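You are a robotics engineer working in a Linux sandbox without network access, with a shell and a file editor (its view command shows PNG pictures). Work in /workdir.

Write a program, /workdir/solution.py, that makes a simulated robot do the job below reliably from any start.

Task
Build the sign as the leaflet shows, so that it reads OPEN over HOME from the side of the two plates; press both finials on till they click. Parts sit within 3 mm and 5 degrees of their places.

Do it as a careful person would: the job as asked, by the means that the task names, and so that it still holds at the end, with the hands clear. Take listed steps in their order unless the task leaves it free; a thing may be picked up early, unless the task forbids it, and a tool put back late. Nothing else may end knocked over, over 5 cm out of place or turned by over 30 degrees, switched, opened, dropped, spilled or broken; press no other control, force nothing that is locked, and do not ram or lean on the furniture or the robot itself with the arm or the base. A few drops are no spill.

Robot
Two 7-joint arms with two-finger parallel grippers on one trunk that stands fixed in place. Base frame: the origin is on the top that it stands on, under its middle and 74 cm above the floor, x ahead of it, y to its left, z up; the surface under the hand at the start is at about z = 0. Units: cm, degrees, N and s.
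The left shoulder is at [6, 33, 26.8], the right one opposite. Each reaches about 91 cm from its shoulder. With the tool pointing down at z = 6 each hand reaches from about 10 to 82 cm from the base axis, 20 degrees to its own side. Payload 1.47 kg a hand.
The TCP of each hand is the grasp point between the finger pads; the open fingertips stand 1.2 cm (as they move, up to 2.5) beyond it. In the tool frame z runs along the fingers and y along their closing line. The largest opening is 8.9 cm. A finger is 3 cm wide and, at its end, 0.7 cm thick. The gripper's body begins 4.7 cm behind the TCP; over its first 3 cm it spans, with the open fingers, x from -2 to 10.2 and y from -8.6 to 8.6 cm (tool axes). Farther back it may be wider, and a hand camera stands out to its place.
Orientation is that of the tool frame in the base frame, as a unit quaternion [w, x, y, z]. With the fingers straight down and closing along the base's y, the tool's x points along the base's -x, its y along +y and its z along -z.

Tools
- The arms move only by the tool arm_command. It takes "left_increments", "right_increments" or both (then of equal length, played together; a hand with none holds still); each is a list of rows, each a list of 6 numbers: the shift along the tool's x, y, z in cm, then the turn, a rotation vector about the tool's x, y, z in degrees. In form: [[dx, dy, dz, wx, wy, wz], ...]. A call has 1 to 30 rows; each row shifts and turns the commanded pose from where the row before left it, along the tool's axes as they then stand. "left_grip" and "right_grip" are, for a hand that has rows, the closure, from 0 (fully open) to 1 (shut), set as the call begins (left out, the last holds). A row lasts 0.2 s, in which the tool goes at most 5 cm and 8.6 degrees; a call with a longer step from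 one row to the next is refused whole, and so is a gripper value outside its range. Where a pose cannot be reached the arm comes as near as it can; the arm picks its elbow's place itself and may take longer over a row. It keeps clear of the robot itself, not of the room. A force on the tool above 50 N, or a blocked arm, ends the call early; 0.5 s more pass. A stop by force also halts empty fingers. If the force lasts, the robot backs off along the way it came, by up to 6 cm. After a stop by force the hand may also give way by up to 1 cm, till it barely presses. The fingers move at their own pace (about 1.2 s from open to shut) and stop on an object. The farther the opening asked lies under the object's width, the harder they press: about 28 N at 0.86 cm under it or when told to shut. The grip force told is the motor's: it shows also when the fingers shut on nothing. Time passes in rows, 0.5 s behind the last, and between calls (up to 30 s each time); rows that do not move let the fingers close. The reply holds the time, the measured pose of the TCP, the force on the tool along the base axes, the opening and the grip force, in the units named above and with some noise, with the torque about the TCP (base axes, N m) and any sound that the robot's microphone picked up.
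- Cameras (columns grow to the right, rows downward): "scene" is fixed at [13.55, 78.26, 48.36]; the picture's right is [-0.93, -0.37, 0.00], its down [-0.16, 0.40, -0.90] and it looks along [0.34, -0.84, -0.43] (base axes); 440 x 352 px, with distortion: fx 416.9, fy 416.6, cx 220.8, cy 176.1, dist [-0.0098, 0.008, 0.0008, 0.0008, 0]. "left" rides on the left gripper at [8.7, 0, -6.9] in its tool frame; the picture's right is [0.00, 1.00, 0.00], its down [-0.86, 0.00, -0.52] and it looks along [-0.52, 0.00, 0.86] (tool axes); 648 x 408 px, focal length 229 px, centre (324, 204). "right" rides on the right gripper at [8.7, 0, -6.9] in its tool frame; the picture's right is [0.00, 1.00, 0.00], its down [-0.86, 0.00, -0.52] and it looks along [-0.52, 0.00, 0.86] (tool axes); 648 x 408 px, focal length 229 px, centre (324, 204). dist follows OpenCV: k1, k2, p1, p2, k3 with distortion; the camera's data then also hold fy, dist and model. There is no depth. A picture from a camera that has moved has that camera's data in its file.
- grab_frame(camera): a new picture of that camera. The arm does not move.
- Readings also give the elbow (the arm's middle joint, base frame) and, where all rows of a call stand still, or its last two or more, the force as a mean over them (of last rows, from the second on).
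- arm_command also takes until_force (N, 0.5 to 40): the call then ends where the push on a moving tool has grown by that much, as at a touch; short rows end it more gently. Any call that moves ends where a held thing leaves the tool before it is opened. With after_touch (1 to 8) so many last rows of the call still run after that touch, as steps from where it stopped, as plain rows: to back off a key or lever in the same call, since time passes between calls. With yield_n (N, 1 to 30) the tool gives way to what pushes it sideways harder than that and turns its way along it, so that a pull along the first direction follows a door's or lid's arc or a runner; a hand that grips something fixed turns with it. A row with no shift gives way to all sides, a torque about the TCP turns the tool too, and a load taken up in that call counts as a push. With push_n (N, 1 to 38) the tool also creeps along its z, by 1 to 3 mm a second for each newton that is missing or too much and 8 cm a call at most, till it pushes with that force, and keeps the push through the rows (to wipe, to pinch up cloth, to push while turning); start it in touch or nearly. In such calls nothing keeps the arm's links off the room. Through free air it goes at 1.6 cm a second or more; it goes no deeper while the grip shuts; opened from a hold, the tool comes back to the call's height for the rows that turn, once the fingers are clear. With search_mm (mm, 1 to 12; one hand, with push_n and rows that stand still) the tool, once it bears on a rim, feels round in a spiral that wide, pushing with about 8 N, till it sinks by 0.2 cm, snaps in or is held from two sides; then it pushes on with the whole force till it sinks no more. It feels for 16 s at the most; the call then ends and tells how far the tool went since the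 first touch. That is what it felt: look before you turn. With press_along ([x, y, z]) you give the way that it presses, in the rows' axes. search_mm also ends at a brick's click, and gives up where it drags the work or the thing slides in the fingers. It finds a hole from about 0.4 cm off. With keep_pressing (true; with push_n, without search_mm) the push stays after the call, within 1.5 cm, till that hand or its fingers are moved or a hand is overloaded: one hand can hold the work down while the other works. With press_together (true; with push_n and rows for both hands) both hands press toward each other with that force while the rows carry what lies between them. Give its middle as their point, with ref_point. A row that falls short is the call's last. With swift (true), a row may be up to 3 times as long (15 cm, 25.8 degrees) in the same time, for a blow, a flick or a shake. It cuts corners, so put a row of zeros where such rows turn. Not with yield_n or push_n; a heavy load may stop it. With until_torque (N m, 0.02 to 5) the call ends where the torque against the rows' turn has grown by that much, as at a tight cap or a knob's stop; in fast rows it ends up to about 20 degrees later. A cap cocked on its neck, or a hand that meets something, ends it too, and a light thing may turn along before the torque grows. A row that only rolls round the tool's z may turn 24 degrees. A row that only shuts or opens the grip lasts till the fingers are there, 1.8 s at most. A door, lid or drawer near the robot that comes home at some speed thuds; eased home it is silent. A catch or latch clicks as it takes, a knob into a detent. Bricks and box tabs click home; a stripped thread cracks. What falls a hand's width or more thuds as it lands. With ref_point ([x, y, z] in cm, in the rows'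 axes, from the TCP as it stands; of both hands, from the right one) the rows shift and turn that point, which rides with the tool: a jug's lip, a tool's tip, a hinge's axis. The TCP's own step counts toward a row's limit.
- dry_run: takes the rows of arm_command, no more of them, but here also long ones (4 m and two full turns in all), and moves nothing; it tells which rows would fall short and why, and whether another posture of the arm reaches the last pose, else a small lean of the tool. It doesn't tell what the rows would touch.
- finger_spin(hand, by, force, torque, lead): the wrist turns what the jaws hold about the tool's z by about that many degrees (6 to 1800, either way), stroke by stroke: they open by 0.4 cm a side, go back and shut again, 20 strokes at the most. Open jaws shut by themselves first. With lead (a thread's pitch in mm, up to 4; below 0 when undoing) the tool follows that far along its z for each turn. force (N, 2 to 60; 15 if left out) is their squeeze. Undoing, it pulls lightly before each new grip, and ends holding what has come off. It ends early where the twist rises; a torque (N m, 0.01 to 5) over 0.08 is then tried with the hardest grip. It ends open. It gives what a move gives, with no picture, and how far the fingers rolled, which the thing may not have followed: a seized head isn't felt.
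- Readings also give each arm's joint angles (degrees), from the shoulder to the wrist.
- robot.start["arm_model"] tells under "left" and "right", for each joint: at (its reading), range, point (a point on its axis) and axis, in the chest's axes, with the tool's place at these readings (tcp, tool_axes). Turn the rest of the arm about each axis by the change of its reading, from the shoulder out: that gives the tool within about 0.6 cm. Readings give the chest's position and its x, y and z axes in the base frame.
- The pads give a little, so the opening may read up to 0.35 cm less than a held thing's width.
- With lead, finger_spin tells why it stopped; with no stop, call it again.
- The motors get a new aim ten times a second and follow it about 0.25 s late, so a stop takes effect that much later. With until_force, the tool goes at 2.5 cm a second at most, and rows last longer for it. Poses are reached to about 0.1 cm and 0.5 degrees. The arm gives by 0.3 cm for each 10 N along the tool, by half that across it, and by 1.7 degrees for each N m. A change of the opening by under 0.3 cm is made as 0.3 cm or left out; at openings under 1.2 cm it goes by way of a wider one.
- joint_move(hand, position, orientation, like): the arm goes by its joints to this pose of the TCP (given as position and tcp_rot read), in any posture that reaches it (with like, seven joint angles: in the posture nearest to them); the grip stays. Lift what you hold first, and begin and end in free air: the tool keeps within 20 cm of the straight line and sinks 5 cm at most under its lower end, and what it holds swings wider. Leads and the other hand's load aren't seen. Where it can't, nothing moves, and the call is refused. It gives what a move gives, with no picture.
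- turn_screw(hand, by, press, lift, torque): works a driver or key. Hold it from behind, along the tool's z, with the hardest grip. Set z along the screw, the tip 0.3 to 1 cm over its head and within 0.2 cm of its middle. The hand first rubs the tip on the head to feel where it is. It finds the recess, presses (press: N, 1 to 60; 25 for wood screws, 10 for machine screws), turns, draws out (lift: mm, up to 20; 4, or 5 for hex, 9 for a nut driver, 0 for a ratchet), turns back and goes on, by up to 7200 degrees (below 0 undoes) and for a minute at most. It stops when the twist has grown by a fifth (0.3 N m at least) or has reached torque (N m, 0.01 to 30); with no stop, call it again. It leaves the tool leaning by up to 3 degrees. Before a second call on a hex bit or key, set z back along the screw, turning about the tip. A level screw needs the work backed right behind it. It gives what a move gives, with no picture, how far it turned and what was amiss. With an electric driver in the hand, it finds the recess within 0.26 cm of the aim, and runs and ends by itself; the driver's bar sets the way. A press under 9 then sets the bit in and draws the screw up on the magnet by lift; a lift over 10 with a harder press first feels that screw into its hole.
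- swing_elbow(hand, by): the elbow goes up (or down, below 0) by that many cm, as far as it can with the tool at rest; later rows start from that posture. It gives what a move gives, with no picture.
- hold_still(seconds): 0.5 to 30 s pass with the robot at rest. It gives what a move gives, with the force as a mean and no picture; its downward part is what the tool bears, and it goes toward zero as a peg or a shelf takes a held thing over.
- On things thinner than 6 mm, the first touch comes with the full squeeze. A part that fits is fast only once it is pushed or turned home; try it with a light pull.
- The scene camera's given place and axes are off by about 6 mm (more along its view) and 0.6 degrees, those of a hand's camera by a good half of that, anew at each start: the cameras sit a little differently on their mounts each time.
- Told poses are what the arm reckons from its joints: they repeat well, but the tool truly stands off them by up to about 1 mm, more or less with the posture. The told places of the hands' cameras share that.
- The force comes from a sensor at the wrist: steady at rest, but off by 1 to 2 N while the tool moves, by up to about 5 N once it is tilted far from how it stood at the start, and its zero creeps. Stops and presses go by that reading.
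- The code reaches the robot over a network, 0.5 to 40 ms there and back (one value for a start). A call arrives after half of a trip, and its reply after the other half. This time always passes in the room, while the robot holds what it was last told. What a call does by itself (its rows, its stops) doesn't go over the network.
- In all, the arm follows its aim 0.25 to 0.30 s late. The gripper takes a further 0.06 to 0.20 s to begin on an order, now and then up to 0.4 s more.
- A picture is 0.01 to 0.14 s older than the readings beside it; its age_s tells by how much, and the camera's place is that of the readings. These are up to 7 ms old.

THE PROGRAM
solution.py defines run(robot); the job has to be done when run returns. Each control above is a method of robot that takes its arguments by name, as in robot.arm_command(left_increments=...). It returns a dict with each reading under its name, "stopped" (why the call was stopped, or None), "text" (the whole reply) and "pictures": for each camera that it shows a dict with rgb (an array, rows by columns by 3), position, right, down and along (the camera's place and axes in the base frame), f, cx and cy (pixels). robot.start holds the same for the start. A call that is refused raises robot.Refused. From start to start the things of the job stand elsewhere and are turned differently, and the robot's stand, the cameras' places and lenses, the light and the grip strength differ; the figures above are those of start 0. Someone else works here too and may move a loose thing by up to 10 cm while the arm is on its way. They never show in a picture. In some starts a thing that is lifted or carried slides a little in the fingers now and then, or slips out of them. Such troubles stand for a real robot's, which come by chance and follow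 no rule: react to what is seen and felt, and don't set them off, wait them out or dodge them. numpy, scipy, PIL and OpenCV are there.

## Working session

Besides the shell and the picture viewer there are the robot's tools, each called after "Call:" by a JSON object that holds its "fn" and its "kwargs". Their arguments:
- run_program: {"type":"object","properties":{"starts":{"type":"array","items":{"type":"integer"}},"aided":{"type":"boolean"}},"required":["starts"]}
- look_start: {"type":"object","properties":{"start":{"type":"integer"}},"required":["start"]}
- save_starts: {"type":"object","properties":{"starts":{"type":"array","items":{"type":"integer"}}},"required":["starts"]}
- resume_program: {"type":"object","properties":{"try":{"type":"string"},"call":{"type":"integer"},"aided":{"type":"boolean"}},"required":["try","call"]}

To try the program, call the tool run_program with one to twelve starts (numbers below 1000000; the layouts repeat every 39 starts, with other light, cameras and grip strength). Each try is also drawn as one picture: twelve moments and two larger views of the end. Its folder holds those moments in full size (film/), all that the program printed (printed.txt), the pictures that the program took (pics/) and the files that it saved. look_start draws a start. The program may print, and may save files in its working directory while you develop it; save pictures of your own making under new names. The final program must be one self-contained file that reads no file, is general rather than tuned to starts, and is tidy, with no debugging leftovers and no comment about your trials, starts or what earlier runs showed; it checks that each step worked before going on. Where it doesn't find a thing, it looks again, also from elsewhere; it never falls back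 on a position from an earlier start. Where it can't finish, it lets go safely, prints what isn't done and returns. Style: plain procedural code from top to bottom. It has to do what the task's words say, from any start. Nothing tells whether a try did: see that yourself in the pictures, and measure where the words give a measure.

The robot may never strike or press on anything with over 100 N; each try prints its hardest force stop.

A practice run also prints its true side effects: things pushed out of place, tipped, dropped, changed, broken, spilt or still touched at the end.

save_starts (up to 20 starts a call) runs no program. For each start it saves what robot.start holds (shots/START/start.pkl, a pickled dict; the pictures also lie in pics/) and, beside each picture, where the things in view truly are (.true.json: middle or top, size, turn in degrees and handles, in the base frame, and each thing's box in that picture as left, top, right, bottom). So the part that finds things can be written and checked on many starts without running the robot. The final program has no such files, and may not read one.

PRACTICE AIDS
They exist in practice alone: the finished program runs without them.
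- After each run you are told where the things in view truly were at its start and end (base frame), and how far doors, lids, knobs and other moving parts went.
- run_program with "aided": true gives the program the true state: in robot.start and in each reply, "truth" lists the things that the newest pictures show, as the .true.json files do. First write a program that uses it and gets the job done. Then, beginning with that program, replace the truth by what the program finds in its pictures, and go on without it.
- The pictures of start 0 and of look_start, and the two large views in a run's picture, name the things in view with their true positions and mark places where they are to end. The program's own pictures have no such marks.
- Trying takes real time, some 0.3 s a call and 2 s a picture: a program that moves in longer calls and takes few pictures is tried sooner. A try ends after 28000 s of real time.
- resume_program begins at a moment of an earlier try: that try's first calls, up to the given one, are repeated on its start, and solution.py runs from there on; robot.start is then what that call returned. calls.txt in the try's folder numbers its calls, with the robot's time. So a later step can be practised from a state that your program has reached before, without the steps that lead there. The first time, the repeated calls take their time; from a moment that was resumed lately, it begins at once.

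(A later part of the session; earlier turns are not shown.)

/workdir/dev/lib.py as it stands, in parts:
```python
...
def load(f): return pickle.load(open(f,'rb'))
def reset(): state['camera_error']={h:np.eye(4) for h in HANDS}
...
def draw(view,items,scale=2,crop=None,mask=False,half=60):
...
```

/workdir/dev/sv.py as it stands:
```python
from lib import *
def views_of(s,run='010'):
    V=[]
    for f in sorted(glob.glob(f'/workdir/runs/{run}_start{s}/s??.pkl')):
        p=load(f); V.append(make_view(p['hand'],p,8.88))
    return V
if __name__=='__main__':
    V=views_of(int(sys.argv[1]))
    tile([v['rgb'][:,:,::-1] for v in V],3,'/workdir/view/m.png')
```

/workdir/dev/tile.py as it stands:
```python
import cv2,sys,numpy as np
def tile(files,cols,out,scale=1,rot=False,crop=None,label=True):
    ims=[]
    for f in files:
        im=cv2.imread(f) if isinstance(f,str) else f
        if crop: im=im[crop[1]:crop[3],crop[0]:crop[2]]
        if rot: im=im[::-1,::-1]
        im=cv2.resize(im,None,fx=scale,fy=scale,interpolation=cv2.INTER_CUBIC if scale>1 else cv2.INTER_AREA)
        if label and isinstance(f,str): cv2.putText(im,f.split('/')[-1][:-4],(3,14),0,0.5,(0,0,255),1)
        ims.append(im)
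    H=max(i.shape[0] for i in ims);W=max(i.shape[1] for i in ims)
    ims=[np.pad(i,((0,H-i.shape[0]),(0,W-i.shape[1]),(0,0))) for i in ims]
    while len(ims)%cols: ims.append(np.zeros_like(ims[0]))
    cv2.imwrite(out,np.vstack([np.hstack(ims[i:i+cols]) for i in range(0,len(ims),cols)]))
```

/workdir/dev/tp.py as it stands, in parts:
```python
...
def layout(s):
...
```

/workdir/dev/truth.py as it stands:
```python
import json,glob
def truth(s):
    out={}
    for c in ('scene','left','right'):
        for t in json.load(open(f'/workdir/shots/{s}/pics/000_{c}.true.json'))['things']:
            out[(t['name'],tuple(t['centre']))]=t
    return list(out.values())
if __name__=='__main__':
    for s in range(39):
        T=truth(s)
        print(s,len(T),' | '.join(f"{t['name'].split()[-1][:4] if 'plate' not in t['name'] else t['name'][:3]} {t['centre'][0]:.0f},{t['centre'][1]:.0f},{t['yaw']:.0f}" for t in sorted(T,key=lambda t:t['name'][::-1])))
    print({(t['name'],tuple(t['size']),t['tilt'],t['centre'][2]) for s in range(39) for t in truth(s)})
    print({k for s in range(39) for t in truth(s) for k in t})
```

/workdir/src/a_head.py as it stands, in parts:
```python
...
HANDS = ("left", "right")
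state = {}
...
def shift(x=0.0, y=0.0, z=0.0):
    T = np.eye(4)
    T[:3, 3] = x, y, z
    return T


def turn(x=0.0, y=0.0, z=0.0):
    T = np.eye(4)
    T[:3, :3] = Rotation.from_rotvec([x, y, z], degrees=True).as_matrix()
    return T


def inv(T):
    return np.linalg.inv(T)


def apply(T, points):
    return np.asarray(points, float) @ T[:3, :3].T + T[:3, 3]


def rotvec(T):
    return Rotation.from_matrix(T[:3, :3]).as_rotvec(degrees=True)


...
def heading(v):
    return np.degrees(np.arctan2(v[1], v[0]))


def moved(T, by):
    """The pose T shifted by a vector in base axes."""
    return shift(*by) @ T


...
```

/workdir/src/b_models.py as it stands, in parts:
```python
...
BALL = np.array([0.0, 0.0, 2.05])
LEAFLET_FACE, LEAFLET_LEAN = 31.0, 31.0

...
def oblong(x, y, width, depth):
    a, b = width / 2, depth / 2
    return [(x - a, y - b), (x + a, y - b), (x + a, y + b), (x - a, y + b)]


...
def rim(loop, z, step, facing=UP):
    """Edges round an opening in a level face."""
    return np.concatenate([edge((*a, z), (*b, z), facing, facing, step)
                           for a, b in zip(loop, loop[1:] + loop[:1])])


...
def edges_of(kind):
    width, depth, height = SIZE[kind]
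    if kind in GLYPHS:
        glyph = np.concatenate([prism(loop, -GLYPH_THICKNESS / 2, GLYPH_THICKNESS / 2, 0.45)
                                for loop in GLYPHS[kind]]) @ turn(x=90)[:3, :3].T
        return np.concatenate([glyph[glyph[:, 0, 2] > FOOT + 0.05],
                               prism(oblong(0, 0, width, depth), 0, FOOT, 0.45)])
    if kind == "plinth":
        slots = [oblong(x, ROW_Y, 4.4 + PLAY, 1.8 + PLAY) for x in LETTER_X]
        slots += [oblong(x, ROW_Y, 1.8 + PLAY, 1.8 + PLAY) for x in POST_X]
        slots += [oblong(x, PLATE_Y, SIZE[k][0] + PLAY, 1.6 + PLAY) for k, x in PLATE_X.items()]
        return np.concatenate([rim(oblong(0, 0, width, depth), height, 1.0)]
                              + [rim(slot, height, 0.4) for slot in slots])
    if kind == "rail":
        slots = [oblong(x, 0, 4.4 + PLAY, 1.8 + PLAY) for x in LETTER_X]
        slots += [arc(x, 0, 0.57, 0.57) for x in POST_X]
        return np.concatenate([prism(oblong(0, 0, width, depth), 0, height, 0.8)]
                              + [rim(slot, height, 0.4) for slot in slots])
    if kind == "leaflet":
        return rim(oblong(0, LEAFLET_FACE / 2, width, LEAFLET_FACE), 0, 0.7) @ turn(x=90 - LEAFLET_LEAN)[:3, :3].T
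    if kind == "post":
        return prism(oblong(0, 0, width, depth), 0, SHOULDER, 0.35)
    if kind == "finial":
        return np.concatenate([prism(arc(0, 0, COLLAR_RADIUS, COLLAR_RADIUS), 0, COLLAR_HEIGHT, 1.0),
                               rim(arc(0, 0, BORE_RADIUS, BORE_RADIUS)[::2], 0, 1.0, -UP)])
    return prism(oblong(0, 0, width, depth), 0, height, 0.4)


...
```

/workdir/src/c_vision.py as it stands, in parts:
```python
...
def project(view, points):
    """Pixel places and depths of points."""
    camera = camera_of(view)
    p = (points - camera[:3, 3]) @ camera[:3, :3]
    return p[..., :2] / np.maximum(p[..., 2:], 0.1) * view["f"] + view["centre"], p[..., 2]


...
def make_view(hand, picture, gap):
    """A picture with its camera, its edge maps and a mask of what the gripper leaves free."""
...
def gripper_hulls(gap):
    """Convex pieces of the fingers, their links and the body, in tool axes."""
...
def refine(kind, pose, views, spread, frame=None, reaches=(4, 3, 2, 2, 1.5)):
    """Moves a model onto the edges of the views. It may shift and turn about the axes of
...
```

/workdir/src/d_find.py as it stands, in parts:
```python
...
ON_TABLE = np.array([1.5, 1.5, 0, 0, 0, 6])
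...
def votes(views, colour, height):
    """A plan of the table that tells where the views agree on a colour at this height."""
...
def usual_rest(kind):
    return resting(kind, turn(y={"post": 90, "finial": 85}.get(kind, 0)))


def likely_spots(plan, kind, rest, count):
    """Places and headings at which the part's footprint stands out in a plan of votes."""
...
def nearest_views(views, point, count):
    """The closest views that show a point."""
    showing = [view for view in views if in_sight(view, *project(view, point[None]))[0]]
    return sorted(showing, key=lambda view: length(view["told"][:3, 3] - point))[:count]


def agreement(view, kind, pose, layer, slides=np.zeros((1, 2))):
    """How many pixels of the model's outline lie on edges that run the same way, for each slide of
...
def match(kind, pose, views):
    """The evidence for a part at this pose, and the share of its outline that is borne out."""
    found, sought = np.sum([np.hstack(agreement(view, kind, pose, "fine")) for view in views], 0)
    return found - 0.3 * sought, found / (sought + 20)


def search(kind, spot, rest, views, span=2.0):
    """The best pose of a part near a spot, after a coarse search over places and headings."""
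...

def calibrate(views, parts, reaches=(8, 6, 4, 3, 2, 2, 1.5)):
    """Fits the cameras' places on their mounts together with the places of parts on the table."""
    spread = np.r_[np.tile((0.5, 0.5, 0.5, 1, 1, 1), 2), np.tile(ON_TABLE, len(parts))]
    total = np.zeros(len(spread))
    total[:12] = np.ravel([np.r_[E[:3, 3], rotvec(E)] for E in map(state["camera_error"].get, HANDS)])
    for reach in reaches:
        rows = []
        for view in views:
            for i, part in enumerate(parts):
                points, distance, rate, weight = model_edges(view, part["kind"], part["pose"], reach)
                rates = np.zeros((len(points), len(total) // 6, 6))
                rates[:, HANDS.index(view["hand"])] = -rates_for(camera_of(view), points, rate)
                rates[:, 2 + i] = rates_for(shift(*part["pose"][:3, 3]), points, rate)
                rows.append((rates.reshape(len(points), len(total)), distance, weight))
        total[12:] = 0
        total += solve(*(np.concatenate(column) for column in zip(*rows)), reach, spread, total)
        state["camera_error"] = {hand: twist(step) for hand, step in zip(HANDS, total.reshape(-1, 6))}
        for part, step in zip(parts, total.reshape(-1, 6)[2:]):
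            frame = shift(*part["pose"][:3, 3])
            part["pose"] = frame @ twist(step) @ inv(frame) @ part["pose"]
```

View /workdir/view/m.png

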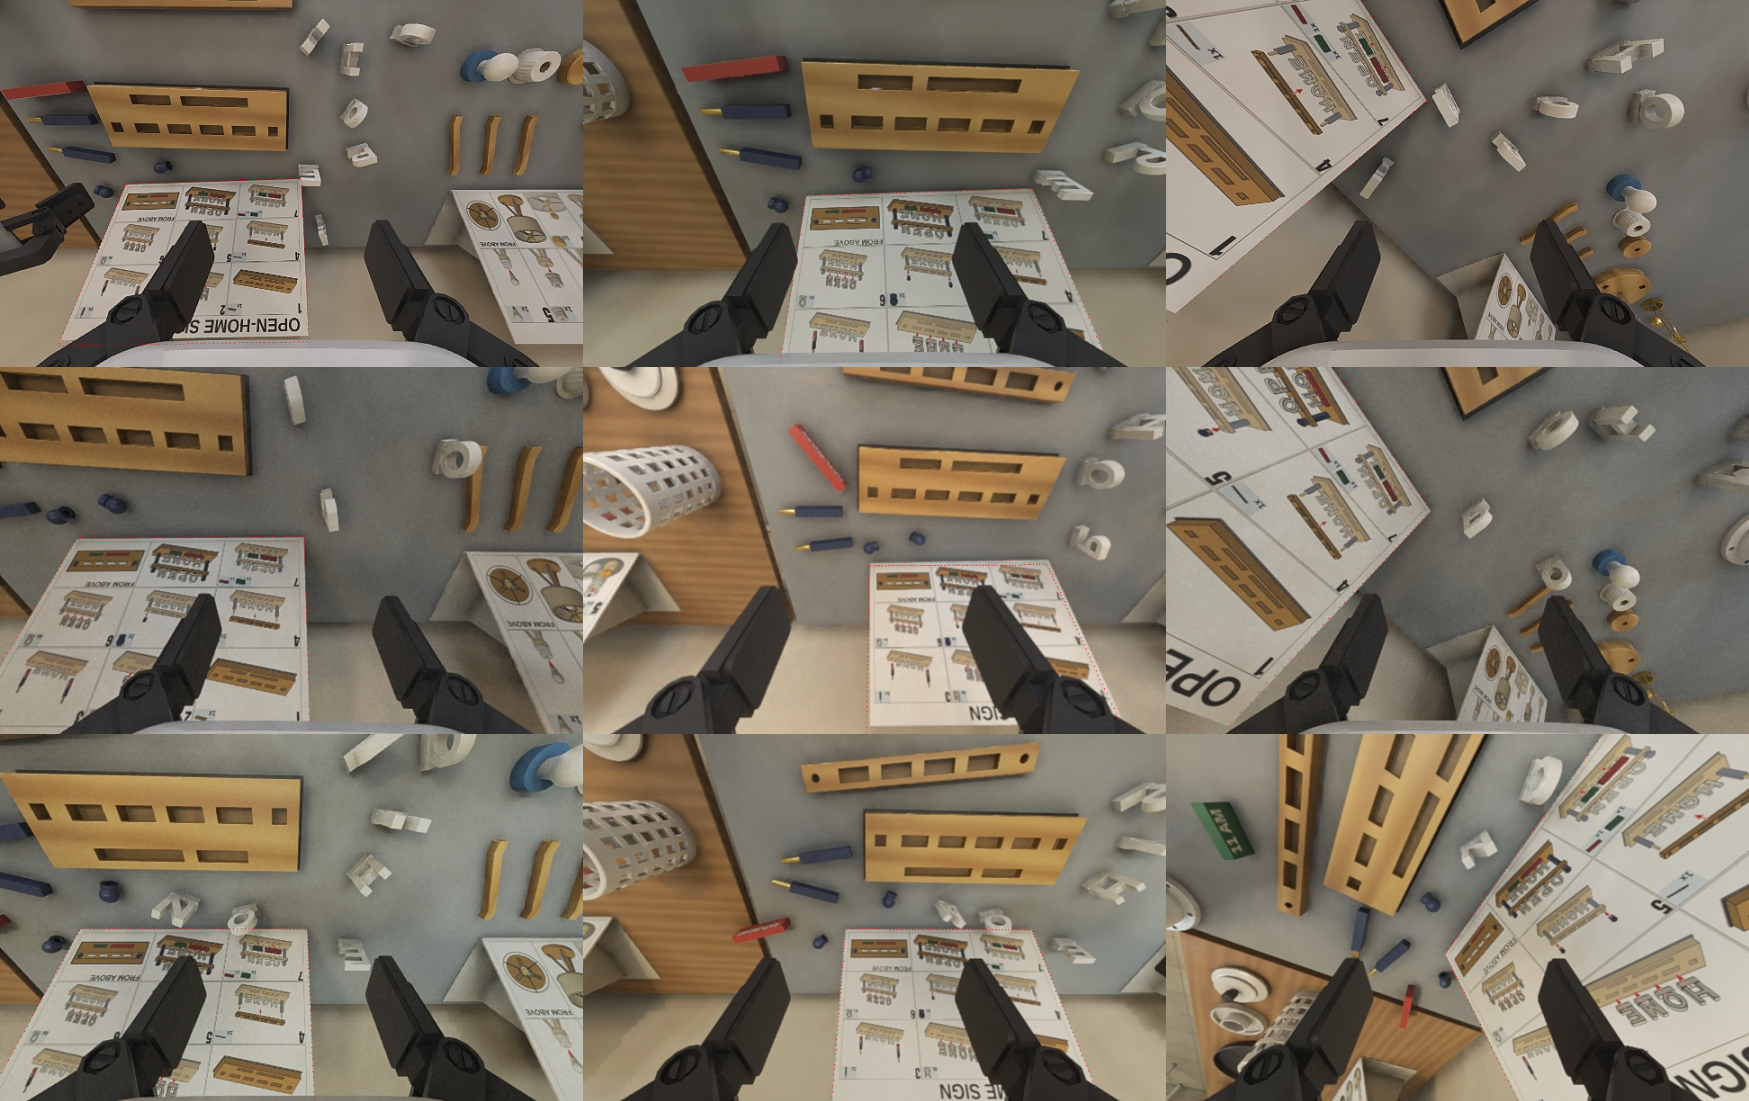

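```bash
cd /workdir/dev; python - <<'E'
from lib import *
for s in range(39):
    st=load(f'/workdir/shots/{s}/start.pkl')
    print(s,[(p['rgb'].shape[:2],round(p['f'],1),p['cx'],p['cy'],[k for k in p if k not in('rgb','position','right','down','along','f','cx','cy','age_s')]) for h in HANDS for p in [st['pictures'][h]]],st['left_position'],st['right_position'],st['chest position'])
E
```

```text
0 [((408, 648), 228.6, 324.0, 204.0, []), ((408, 648), 228.6, 324.0, 204.0, [])] [37.85, 10.05, 33.36] [35.03, -17.59, 34.79] [0.04, 0.01, 26.79]
1 [((408, 648), 228.6, 324.0, 204.0, []), ((408, 648), 228.6, 324.0, 204.0, [])] [44.76, 11.81, 26.17] [42.08, -29.71, 28.07] [-0.01, -0.02, 26.8]
2 [((408, 648), 228.6, 324.0, 204.0, []), ((408, 648), 228.6, 324.0, 204.0, [])] [34.09, 19.3, 34.9] [43.82, -14.87, 24.54] [0.01, -0.0, 26.8]
3 [((408, 648), 228.6, 324.0, 204.0, []), ((408, 648), 228.6, 324.0, 204.0, [])] [38.73, 25.36, 31.37] [38.43, -7.55, 31.78] [0.01, 0.01, 26.8]
4 [((408, 648), 228.6, 324.0, 204.0, []), ((408, 648), 228.6, 324.0, 204.0, [])] [36.99, 12.83, 30.59] [40.82, -21.73, 27.54] [-0.01, -0.0, 26.79]
5 [((408, 648), 228.6, 324.0, 204.0, []), ((408, 648), 228.6, 324.0, 204.0, [])] [42.84, 17.52, 29.52] [44.64, -12.12, 25.49] [0.0, 0.01, 26.8]
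6 [((408, 648), 228.6, 324.0, 204.0, []), ((408, 648), 228.6, 324.0, 204.0, [])] [38.09, 8.99, 30.78] [33.0, -21.15, 35.55] [0.0, -0.01, 26.78]
7 [((408, 648), 228.6, 324.0, 204.0, []), ((408, 648), 228.6, 324.0, 204.0, [])] [38.48, 7.38, 35.41] [42.03, -19.33, 25.6] [-0.01, 0.01, 26.79]
8 [((408, 648), 228.6, 324.0, 204.0, []), ((408, 648), 228.6, 324.0, 204.0, [])] [44.88, 32.13, 27.2] [43.34, -32.93, 27.19] [0.0, 0.0, 26.81]
9 [((408, 648), 228.6, 324.0, 204.0, []), ((408, 648), 228.6, 324.0, 204.0, [])] [36.95, 12.89, 33.54] [37.08, -12.63, 30.11] [-0.01, 0.0, 26.78]
10 [((408, 648), 228.6, 324.0, 204.0, []), ((408, 648), 228.6, 324.0, 204.0, [])] [49.16, 10.84, 27.89] [36.86, -27.91, 30.35] [-0.02, -0.0, 26.8]
11 [((408, 648), 228.6, 324.0, 204.0, []), ((408, 648), 228.6, 324.0, 204.0, [])] [48.28, 9.25, 28.12] [49.05, -33.98, 25.12] [0.01, 0.01, 26.81]
12 [((408, 648), 228.6, 324.0, 204.0, []), ((408, 648), 228.6, 324.0, 204.0, [])] [42.62, 25.3, 30.45] [42.61, -18.01, 31.16] [-0.01, 0.02, 26.81]
13 [((408, 648), 228.6, 324.0, 204.0, []), ((408, 648), 228.6, 324.0, 204.0, [])] [38.08, 9.18, 33.09] [38.04, -26.48, 34.74] [-0.01, -0.01, 26.81]
14 [((408, 648), 228.6, 324.0, 204.0, []), ((408, 648), 228.6, 324.0, 204.0, [])] [38.09, 9.08, 34.46] [40.97, -34.26, 30.3] [0.01, 0.01, 26.79]
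15 [((408, 648), 228.6, 324.0, 204.0, []), ((408, 648), 228.6, 324.0, 204.0, [])] [40.65, 22.08, 26.75] [44.9, -11.38, 27.01] [-0.01, -0.0, 26.8]
16 [((408, 648), 228.6, 324.0, 204.0, []), ((408, 648), 228.6, 324.0, 204.0, [])] [35.03, 17.47, 34.08] [37.77, -10.33, 29.45] [0.0, 0.0, 26.79]
17 [((408, 648), 228.6, 324.0, 204.0, []), ((408, 648), 228.6, 324.0, 204.0, [])] [40.55, 22.3, 26.45] [36.9, -12.96, 32.48] [-0.0, 0.0, 26.8]
18 [((408, 648), 228.6, 324.0, 204.0, []), ((408, 648), 228.6, 324.0, 204.0, [])] [35.95, 15.42, 32.58] [41.31, -20.89, 29.67] [0.0, -0.01, 26.8]
19 [((408, 648), 228.6, 324.0, 204.0, []), ((408, 648), 228.6, 324.0, 204.0, [])] [46.33, -0.97, 26.94] [35.07, -39.92, 34.76] [-0.0, 0.01, 26.8]
20 [((408, 648), 228.6, 324.0, 204.0, []), ((408, 648), 228.6, 324.0, 204.0, [])] [46.25, -2.22, 27.09] [39.03, -50.85, 32.11] [-0.01, -0.02, 26.8]
21 [((408, 648), 228.6, 324.0, 204.0, []), ((408, 648), 228.6, 324.0, 204.0, [])] [46.05, -4.85, 24.78] [6.84, -73.02, 35.48] [-0.01, 0.01, 26.78]
22 [((408, 648), 228.6, 324.0, 204.0, []), ((408, 648), 228.6, 324.0, 204.0, [])] [45.47, -8.61, 27.63] [6.85, -73.06, 32.19] [-0.01, -0.0, 26.8]
23 [((408, 648), 228.6, 324.0, 204.0, []), ((408, 648), 228.6, 324.0, 204.0, [])] [40.24, 22.86, 28.72] [37.9, -9.84, 34.45] [0.0, -0.01, 26.81]
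24 [((408, 648), 228.6, 324.0, 204.0, []), ((408, 648), 228.6, 324.0, 204.0, [])] [40.95, 21.64, 27.69] [37.53, -11.17, 32.77] [-0.0, 0.0, 26.8]
25 [((408, 648), 228.6, 324.0, 204.0, []), ((408, 648), 228.6, 324.0, 204.0, [])] [38.66, 6.31, 32.07] [44.8, -45.85, 26.0] [0.01, -0.0, 26.8]
26 [((408, 648), 228.6, 324.0, 204.0, []), ((408, 648), 228.6, 324.0, 204.0, [])] [40.29, 22.79, 27.55] [37.77, -10.3, 29.07] [0.01, -0.01, 26.79]
27 [((408, 648), 228.6, 324.0, 204.0, []), ((408, 648), 228.6, 324.0, 204.0, [])] [40.71, 21.98, 31.04] [38.62, -6.56, 35.39] [-0.02, 0.0, 26.79]
28 [((408, 648), 228.6, 324.0, 204.0, []), ((408, 648), 228.6, 324.0, 204.0, [])] [45.95, -5.49, 22.53] [18.64, -71.0, 29.01] [0.01, 0.02, 26.81]
29 [((408, 648), 228.6, 324.0, 204.0, []), ((408, 648), 228.6, 324.0, 204.0, [])] [41.82, 19.68, 25.46] [37.08, -12.59, 32.52] [0.01, -0.01, 26.81]
30 [((408, 648), 228.6, 324.0, 204.0, []), ((408, 648), 228.6, 324.0, 204.0, [])] [44.5, 12.59, 24.78] [34.12, -19.21, 35.08] [-0.0, 0.01, 26.8]
31 [((408, 648), 228.6, 324.0, 204.0, []), ((408, 648), 228.6, 324.0, 204.0, [])] [43.97, 24.54, 25.2] [44.94, -10.83, 24.95] [0.01, -0.0, 26.8]
32 [((408, 648), 228.6, 324.0, 204.0, []), ((408, 648), 228.6, 324.0, 204.0, [])] [43.53, 15.67, 28.39] [37.66, -10.65, 32.02] [0.0, -0.0, 26.8]
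33 [((408, 648), 228.6, 324.0, 204.0, []), ((408, 648), 228.6, 324.0, 204.0, [])] [36.26, 14.74, 30.94] [41.57, -20.29, 31.44] [0.02, -0.0, 26.79]
34 [((408, 648), 228.6, 324.0, 204.0, []), ((408, 648), 228.6, 324.0, 204.0, [])] [43.31, 16.5, 24.71] [36.73, -13.54, 34.58] [-0.0, 0.01, 26.81]
35 [((408, 648), 228.6, 324.0, 204.0, []), ((408, 648), 228.6, 324.0, 204.0, [])] [38.05, 9.18, 30.04] [41.61, -20.17, 30.18] [0.0, 0.01, 26.79]
36 [((408, 648), 228.6, 324.0, 204.0, []), ((408, 648), 228.6, 324.0, 204.0, [])] [36.33, 14.57, 33.94] [44.48, -12.75, 28.82] [-0.0, 0.02, 26.8]
37 [((408, 648), 228.6, 324.0, 204.0, []), ((408, 648), 228.6, 324.0, 204.0, [])] [30.99, 64.3, 24.7] [45.37, -9.15, 26.97] [0.0, 0.01, 26.78]
38 [((408, 648), 228.6, 324.0, 204.0, []), ((408, 648), 228.6, 324.0, 204.0, [])] [43.91, 14.89, 26.36] [42.91, -17.44, 28.17] [0.0, 0.02, 26.81]
```

```bash
cd /workdir/dev; cat > t3.py <<'E'
from tp import *
s=int(sys.argv[1]); V=views_of(s); L,_=layout(s); parts=[{'kind':k,'pose':T} for k,T in L if k in('plinth','rail')]
calibrate(V,parts); print([np.r_[E[:3,3],rotvec(E)].round(2).tolist() for E in state['camera_error'].values()])
print([(v['hand'][0],round(match('plinth',parts[0]['pose'],[v])[1],2)) for v in V])
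calibrate(V,parts); print([np.r_[E[:3,3],rotvec(E)].round(2).tolist() for E in state['camera_error'].values()])
calibrate(V,parts); print([np.r_[E[:3,3],rotvec(E)].round(2).tolist() for E in state['camera_error'].values()])
print([(v['hand'][0],round(match('plinth',parts[0]['pose'],[v])[1],2)) for v in V])
tile([draw(v,[(p['kind'],p['pose']) for p in parts],2) for v in V if v['hand']=='right'][:4],2,'/workdir/view/m.png',.75)
E
python t3.py 19
```

```text
[[-0.27, -0.1, -0.41, 0.18, -0.29, -0.64], [0.6, 0.36, 0.65, 0.77, -0.77, -0.5]]
[('l', np.float64(0.8)), ('l', np.float64(0.0)), ('l', np.float64(0.88)), ('l', np.float64(0.0)), ('l', np.float64(0.91)), ('l', np.float64(0.88)), ('r', np.float64(0.1)), ('r', np.float64(0.27)), ('r', np.float64(0.61)), ('r', np.float64(0.48)), ('r', np.float64(0.33)), ('r', np.float64(0.5))]
[[-0.31, -0.13, -0.35, 0.12, -0.19, -0.77], [0.02, 0.28, 0.93, -0.09, 0.03, -0.25]]
[[-0.27, -0.23, -0.36, 0.03, -0.22, -0.72], [-0.03, 0.4, 1.11, -0.19, -0.22, 0.18]]
[('l', np.float64(0.81)), ('l', np.float64(0.0)), ('l', np.float64(0.88)), ('l', np.float64(0.0)), ('l', np.float64(0.89)), ('l', np.float64(0.85)), ('r', np.float64(0.91)), ('r', np.float64(0.34)), ('r', np.float64(0.89)), ('r', np.float64(0.79)), ('r', np.float64(0.91)), ('r', np.float64(0.92))]
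```

View /workdir/view/m.png

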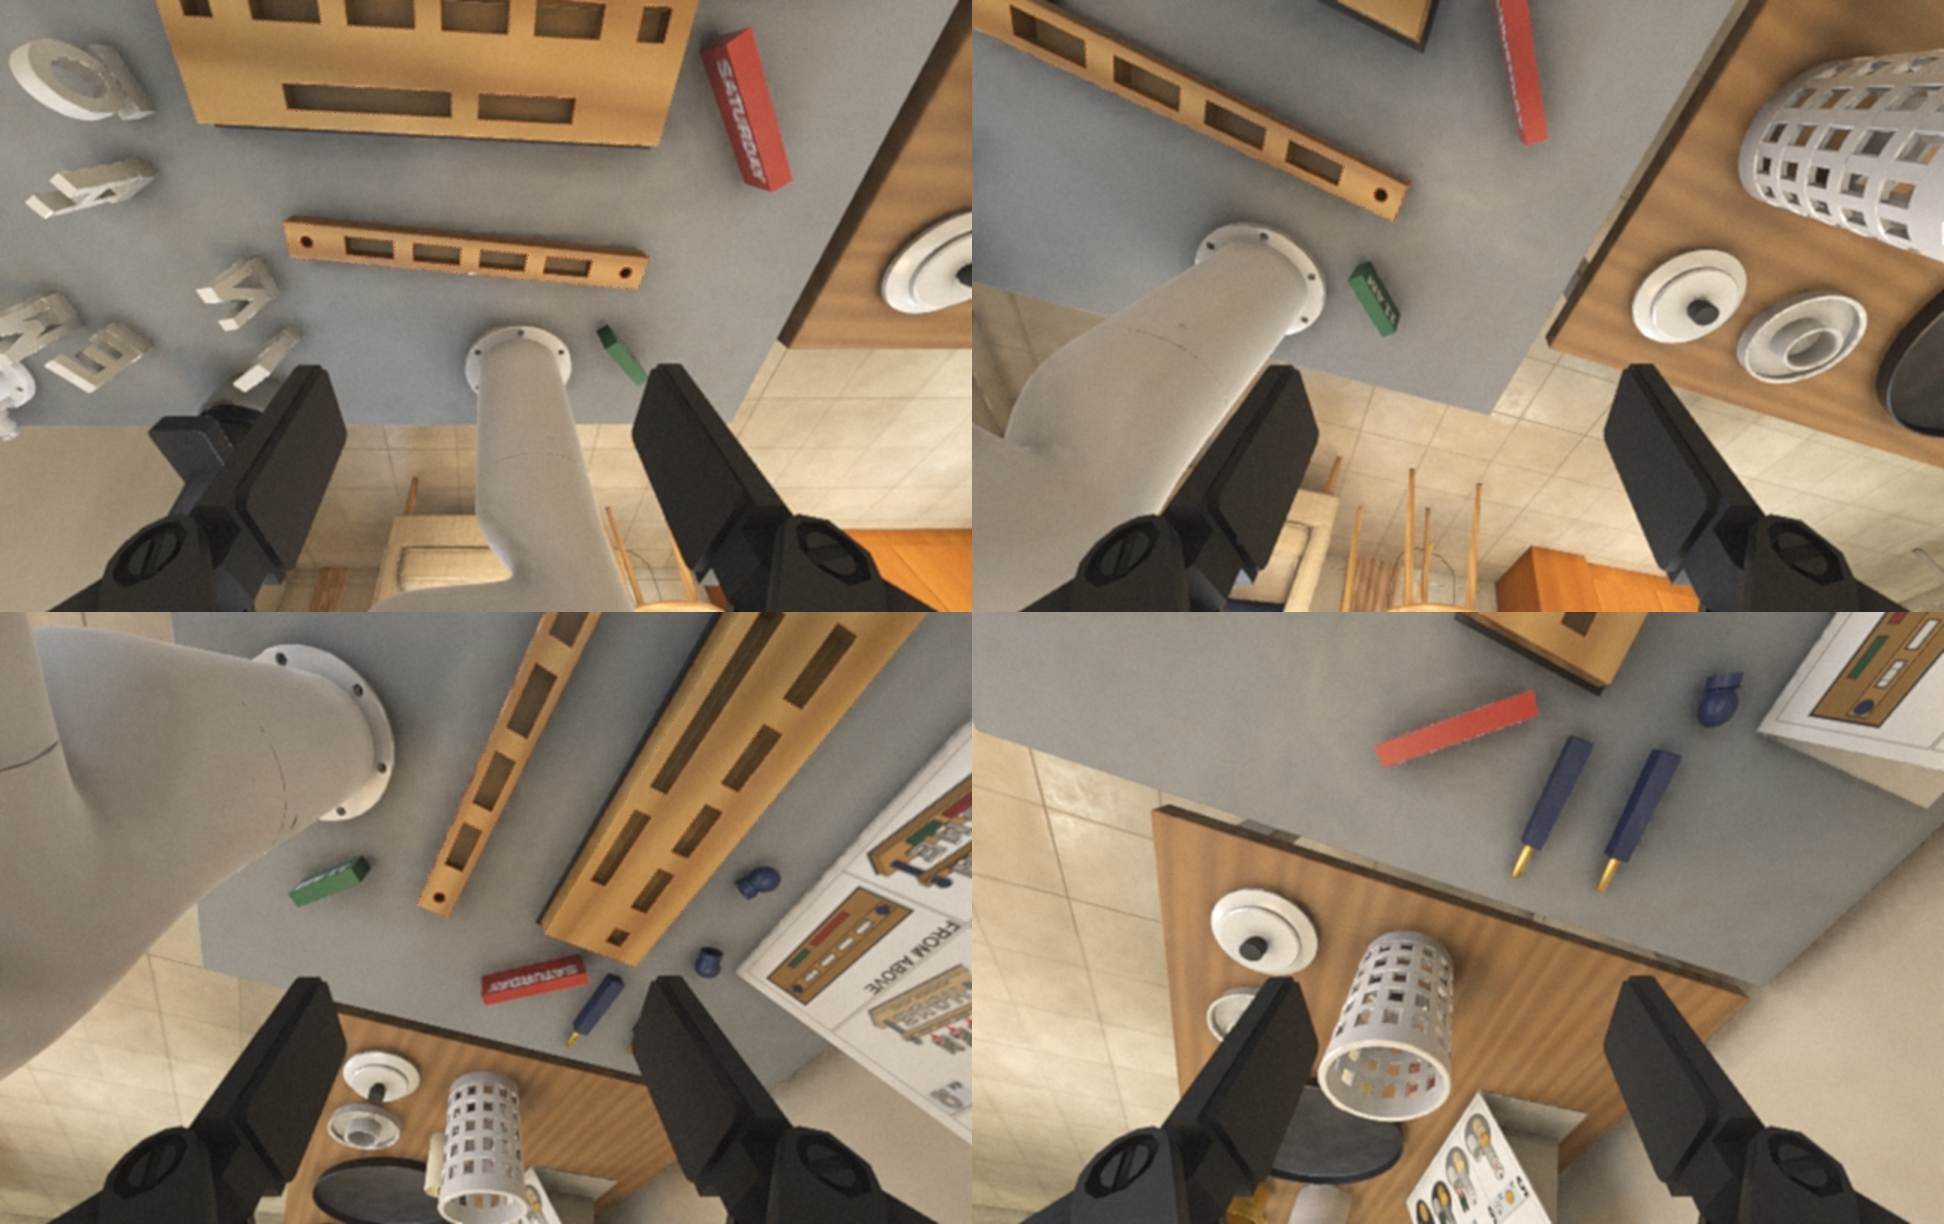

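```bash
cd /workdir; python - <<'E'
s=open('/workdir/src/b_models.py').read()
s=s.replace('LEAFLET_FACE, LEAFLET_LEAN = 31.0, 31.0','LEAFLET_FACE, LEAFLET_LEAN = 31.0, 29.7')
s=s.replace('rim(oblong(0, LEAFLET_FACE / 2, width, LEAFLET_FACE), 0, 0.7)','rim(oblong(0, LEAFLET_FACE / 2 + 0.2, width, LEAFLET_FACE - 0.2), 0.3, 0.7)')
open('/workdir/src/b_models.py','w').write(s)
s=open('/workdir/src/d_find.py').read()
s=s.replace('reaches=(8, 6, 4, 3, 2, 2, 1.5)):','reaches=np.repeat((10, 7, 5, 3, 2, 1.5), 3)):')
s+='''

def find_leaflet(views, plinth):
    """The leaflet stands somewhere behind the plinth and faces the robot."""
    steps = np.arange(-1.6, 1.7, 0.4)
    slides, tried = np.stack(np.meshgrid(steps, steps), -1).reshape(-1, 2), []
    views = nearest_views(views, plinth[:3, 3] + (16, 0, 3), 5)
    for x in np.arange(10, 35, 3.5):
        for y in np.arange(-14, 15, 3.5):
            for yaw in np.arange(-96, -83, 2):
                pose = shift(*plinth[:2, 3] + (x, y)) @ turn(z=yaw)
                found = sum(agreement(view, "leaflet", pose, "coarse", slides)[0] for view in views)
                tried.append((np.max(found), moved(pose, (*slides[np.argmax(found)], 0))))
    pose = refine("leaflet", max(tried, key=lambda entry: entry[0])[1], views, ON_TABLE, reaches=(8, 6, 4, 3, 2))
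    return pose, match("leaflet", pose, views)[1]
'''
open('/workdir/src/d_find.py','w').write(s)
E
cd dev; cat > t4.py <<'E'
from tp import *
S=[0,3,5,7,19,20,21,22,23,24,29,30]
for s in S:
    reset(); V=views_of(s); L,_=layout(s); t=time.time()
    parts=[{'kind':k,'pose':T} for k,T in L if k in('plinth',)]
    calibrate(V,parts); a=[np.r_[E[:3,3],rotvec(E)].round(2).tolist() for E in state['camera_error'].values()]
    parts+=[{'kind':k,'pose':T} for k,T in L if k in('rail',)]
    calibrate(V,parts,(3,2,2,1.5,1.5)); b=[np.r_[E[:3,3],rotvec(E)].round(2).tolist() for E in state['camera_error'].values()]
    print(s,a,'\n ',b,[round(match('plinth',parts[0]['pose'],[v for v in V if v['hand']==h])[1],2) for h in HANDS],(parts[0]['pose']-dict(L)['plinth'])[:2,3],round(time.time()-t,1))
    pickle.dump(state['camera_error'],open(f'/workdir/runs/010_start{s}/cam.pkl','wb'))
out={}
for s in range(39):
    reset(); st=load(f'/workdir/shots/{s}/start.pkl'); L,_=layout(s); t=time.time()
    V=[make_view(h,st['pictures'][h],8.88) for h in HANDS]
    P=dict(L)['plinth']; plan=votes(V,'wood',3.0); rest=usual_rest('plinth')
    F=[f for sp in likely_spots(plan,'plinth',rest,3) for f in search('plinth',sp,rest,V)]
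    f=max(F,key=lambda f:f['match'][0])
    T,m=find_leaflet(V,P); out[s]=T
    print(s,round(f['match'][1],2),(f['pose']-P)[:2,3].round(1).tolist(),round(heading((inv(P)@f['pose'])[:3,0])),'leaflet',T[:2,3].round(1),(T-P)[:2,3].round(1),round(heading(T[:3,0])),round(m,2),round(time.time()-t,1))
pickle.dump(out,open('leaflets.pkl','wb'))
E
python t4.py
```

```text
0 [[0.14, 0.16, -0.27, 0.25, -0.23, 0.06], [-0.17, 0.11, -0.28, 0.21, -0.15, 0.48]] 
  [[0.07, 0.28, -0.17, 0.43, -0.05, 0.01], [-0.19, 0.04, -0.32, 0.04, -0.13, 0.48]] [np.float64(0.87), np.float64(0.93)] [ 0.088 -0.098] 0.6
3 [[0.12, -0.3, -0.3, -0.21, -0.24, 0.28], [0.19, 0.05, -0.78, -0.04, -0.0, -0.21]] 
  [[0.08, -0.24, -0.33, -0.15, -0.2, 0.26], [0.15, 0.05, -0.79, -0.08, 0.03, -0.2]] [np.float64(0.93), np.float64(0.93)] [ 0.14  -0.079] 0.7
5 [[-0.01, 0.2, 0.02, 0.8, -0.44, 0.03], [-0.28, 0.26, -0.81, -0.33, -0.09, 0.2]] 
  [[-0.01, 0.17, 0.0, 0.73, -0.44, -0.01], [-0.23, 0.25, -0.83, -0.37, -0.14, 0.16]] [np.float64(0.92), np.float64(0.91)] [-0.046 -0.073] 0.9
7 [[0.14, 0.28, -0.33, 0.1, -0.03, 0.23], [0.08, 0.06, -0.02, -0.06, -0.14, 0.35]] 
  [[0.17, 0.2, -0.45, -0.1, -0.16, 0.16], [0.12, 0.03, -0.04, -0.12, -0.18, 0.3]] [np.float64(0.92), np.float64(0.9)] [-0.097  0.071] 0.9
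19 [[-0.36, 0.22, -0.25, 0.23, -0.2, -1.11], [-0.13, 0.19, 0.86, 0.02, 0.3, -0.58]] 
  [[-0.28, -0.22, -0.35, 0.04, -0.22, -0.72], [-0.03, 0.39, 1.09, -0.17, -0.22, 0.15]] [np.float64(0.89), np.float64(0.92)] [0.05  0.045] 0.6
20 [[0.24, 0.06, 0.02, 0.56, -0.3, -0.25], [-0.09, -0.41, 0.01, 0.3, 0.44, 0.02]] 
  [[0.28, -0.11, 0.02, 0.3, -0.38, -0.24], [-0.08, -0.44, -0.01, 0.23, 0.43, 0.0]] [np.float64(0.88), np.float64(0.92)] [0.142 0.034] 0.5
21 [[-0.36, 0.04, -0.64, -0.06, -0.08, 0.19], [0.32, 0.04, 0.34, -0.45, 0.38, 0.1]] 
  [[-0.34, 0.14, -0.62, 0.12, -0.09, 0.2], [0.42, 0.09, 0.36, -0.35, 0.21, 0.07]] [np.float64(0.88), np.float64(0.93)] [-0.032 -0.009] 0.8
22 [[0.14, -0.29, -0.22, -0.81, 0.21, -0.12], [0.09, -0.05, -0.35, -0.09, 0.4, 0.51]] 
  [[0.13, -0.17, -0.36, -0.64, 0.11, -0.11], [0.1, -0.06, -0.36, -0.12, 0.39, 0.5]] [np.float64(0.9), np.float64(0.94)] [0.094 0.078] 0.6
23 [[0.04, 0.15, -0.2, 0.06, -0.0, -0.18], [-0.33, 0.09, -0.54, -0.09, 0.18, 0.07]] 
  [[0.09, 0.1, -0.32, -0.13, -0.13, -0.25], [-0.22, 0.04, -0.59, -0.2, 0.09, -0.06]] [np.float64(0.91), np.float64(0.9)] [ 0.039 -0.042] 0.7
24 [[0.22, -0.05, -0.18, -0.1, -0.31, -0.14], [0.18, -0.22, 0.17, 0.29, -0.04, -0.16]] 
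  [[0.25, -0.24, -0.23, -0.25, -0.27, -0.13], [0.12, -0.15, 0.25, 0.21, 0.07, -0.03]] [np.float64(0.9), np.float64(0.92)] [ 0.064 -0.174] 0.8
29 [[0.28, 0.13, 0.26, -0.21, 0.15, 0.04], [0.22, 0.15, 0.69, -0.02, -0.1, -0.07]] 
  [[0.23, 0.15, 0.28, -0.18, 0.23, 0.06], [0.18, 0.13, 0.68, -0.11, -0.08, -0.06]] [np.float64(0.92), np.float64(0.92)] [ 0.122 -0.057] 0.8
30 [[-0.12, -0.07, -0.19, 0.08, 0.01, -0.13], [0.11, -0.23, 0.05, -0.23, 0.29, 0.04]] 
  [[-0.11, -0.1, -0.18, 0.04, 0.01, -0.14], [0.15, -0.27, 0.02, -0.34, 0.23, 0.04]] [np.float64(0.89), np.float64(0.91)] [ 0.022 -0.032] 0.5
0 0.89 [0.1, 0.0] 0 leaflet [56.   1.4] [17.8  4.8] -90 0.85 3.1
1 0.9 [-0.1, -0.5] 0 leaflet [ 54.3 -12.3] [15.2  4. ] -93 0.84 3.3
2 0.86 [0.2, 0.2] 0 leaflet [55.7  6.6] [15.3  0.8] -90 0.72 3.9
3 0.72 [0.5, 0.0] 0 leaflet [51.9  4.2] [20.2  3.1] -91 0.57 3.8
4 0.84 [-0.1, -0.0] 0 leaflet [55.6 -5.1] [16.5 -3.1] -89 0.72 3.4
5 0.56 [0.3, 0.3] 0 leaflet [51.4 -4.8] [17.7 -2.6] -92 0.78 3.1
6 0.61 [-0.1, 0.0] 0 leaflet [ 57.1 -16.6] [19.1 -5.3] -89 0.72 3.2
7 0.83 [-0.3, 0.0] 1 leaflet [ 54.6 -11.3] [14.7 -0.2] -87 0.74 3.2
8 0.67 [0.1, 0.1] 0 leaflet [55.8  0.5] [12.   0.3] -91 0.64 3.0
9 0.52 [-0.3, -0.2] 1 leaflet [55.7 -5.9] [16.9 -2.7] -90 0.59 3.4
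10 0.63 [-0.7, -0.5] 0 leaflet [ 55.2 -10.4] [15.9  0.4] -91 0.67 2.9
11 0.74 [-0.4, -0.3] 0 leaflet [ 55.5 -13.1] [16.5 -0.1] -87 0.68 3.0
12 0.69 [0.1, 0.1] 0 leaflet [55.6 -4.5] [18.6 -1.3] -90 0.81 3.3
13 0.68 [0.1, 0.4] 0 leaflet [54.5 -9.8] [15.5  3.2] -90 0.49 3.3
14 0.69 [-0.3, 0.2] 0 leaflet [ 54.1 -12.3] [15.6  4. ] -89 0.75 3.3
15 0.62 [-0.3, 0.0] 0 leaflet [55.7 -6.9] [15.  -2.5] -91 0.81 3.8
16 0.81 [0.0, 0.3] 0 leaflet [54.5 -8.4] [16.4 -7.6] -94 0.89 3.7
17 0.88 [-0.6, 0.0] 0 leaflet [55.1 -7.7] [16.6 -2.3] -90 0.87 3.4
18 0.69 [-0.0, -0.6] 0 leaflet [56.   2.1] [17.   5.1] -87 0.65 3.7
19 0.52 [0.3, 0.7] 0 leaflet [ 55.2 -19.8] [18.3  5.5] -89 0.59 3.3
20 0.63 [0.8, -0.1] 0 leaflet [ 57.1 -36.8] [17.3 -3.5] -92 0.74 3.4
21 0.62 [0.4, 0.7] 0 leaflet [ 55.7 -40.1] [16.7  2.9] -89 0.81 2.6
22 0.56 [-0.2, -0.7] -1 leaflet [ 45.4 -38.5] [15.5  2.8] -89 0.88 2.7
23 0.87 [-0.0, 0.1] 0 leaflet [50.8  0.3] [15.  -2.2] -94 0.73 3.3
24 0.8 [0.1, -0.1] 0 leaflet [51.   1.5] [15.2 -1.6] -90 0.79 3.0
25 0.57 [-0.0, 0.2] 1 leaflet [ 57.2 -14.2] [18.7 -0. ] -89 0.65 3.2
26 0.55 [-0.6, -0.1] 0 leaflet [55.1 -3.8] [16.6  0. ] -91 0.54 3.3
27 0.68 [0.0, 0.3] 0 leaflet [55.2 -0.7] [15.8  1.6] -93 0.6 3.2
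28 0.69 [0.2, 0.3] 0 leaflet [ 56.4 -29.6] [19.5  6.4] -91 0.84 2.8
29 0.78 [-0.3, -0.4] 0 leaflet [55.2  1.7] [17.7 -1.8] -90 0.62 3.0
30 0.76 [0.1, 0.2] -1 leaflet [ 56.6 -12.4] [14.3 -6.8] -90 0.77 3.0
31 0.79 [-0.2, 0.1] 0 leaflet [55.3 -1.5] [18.   1.1] -93 0.76 3.4
32 0.63 [0.2, 0.1] 0 leaflet [56.3 -4.2] [18.   0.7] -90 0.73 3.2
33 0.5 [-0.3, 0.3] 0 leaflet [57.1 -2.3] [18.1  0.7] -91 0.74 3.1
34 0.72 [-0.1, -0.3] 1 leaflet [54.  -0.4] [13.6  3.5] -96 0.68 3.1
35 0.65 [-0.6, -0.2] 0 leaflet [55.8 -6.7] [17.4  1.4] -90 0.61 3.4
36 0.65 [-0.6, 0.4] 0 leaflet [55.4 -9.4] [15.3 -2.4] -90 0.67 3.4
37 0.84 [-0.1, 0.1] 0 leaflet [56.4 -5.7] [18.2 -4.4] -89 0.76 2.5
38 0.67 [0.3, -0.1] 0 leaflet [56.2 -3.3] [19.4 -2.8] -89 0.68 3.6
```

```bash
cd /workdir/dev; cat > t5.py <<'E'
from tp import *
s=7; state['camera_error']=load(f'/workdir/runs/010_start{s}/cam.pkl')
V=[v for v in views_of(s) if v['hand']=='right']
im=np.mean([v['rgb'] for v in V],0)
g=np.uint8(np.clip((im/140)**.55*255,0,255))[:,:,::-1]
x0,y0,k=60,225,6
c=cv2.resize(g[y0:,x0:330],None,fx=k,fy=k,interpolation=cv2.INTER_CUBIC)
for x in range(x0,330,20): cv2.putText(c,str(x),((x-x0)*k,12),0,.45,(0,0,255)); cv2.line(c,((x-x0)*k+2,14),((x-x0)*k+2,24),(0,0,255))
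for y in range(240,408,20): cv2.putText(c,str(y),(0,(y-y0)*k),0,.45,(0,0,255)); cv2.line(c,(0,(y-y0)*k+2),(30,(y-y0)*k+2),(0,0,255))
v=V[0]
for h in gripper_hulls(8.88)[4:5]:
    for u in project(v,apply(v['tool'],h))[0]: cv2.circle(c,tuple(np.int32((u-(x0,y0)+.5)*k)),3,(0,255,0),-1)
cv2.imwrite('/workdir/view/m.png',c)
E
python t5.py
```

```text
(no output)
```

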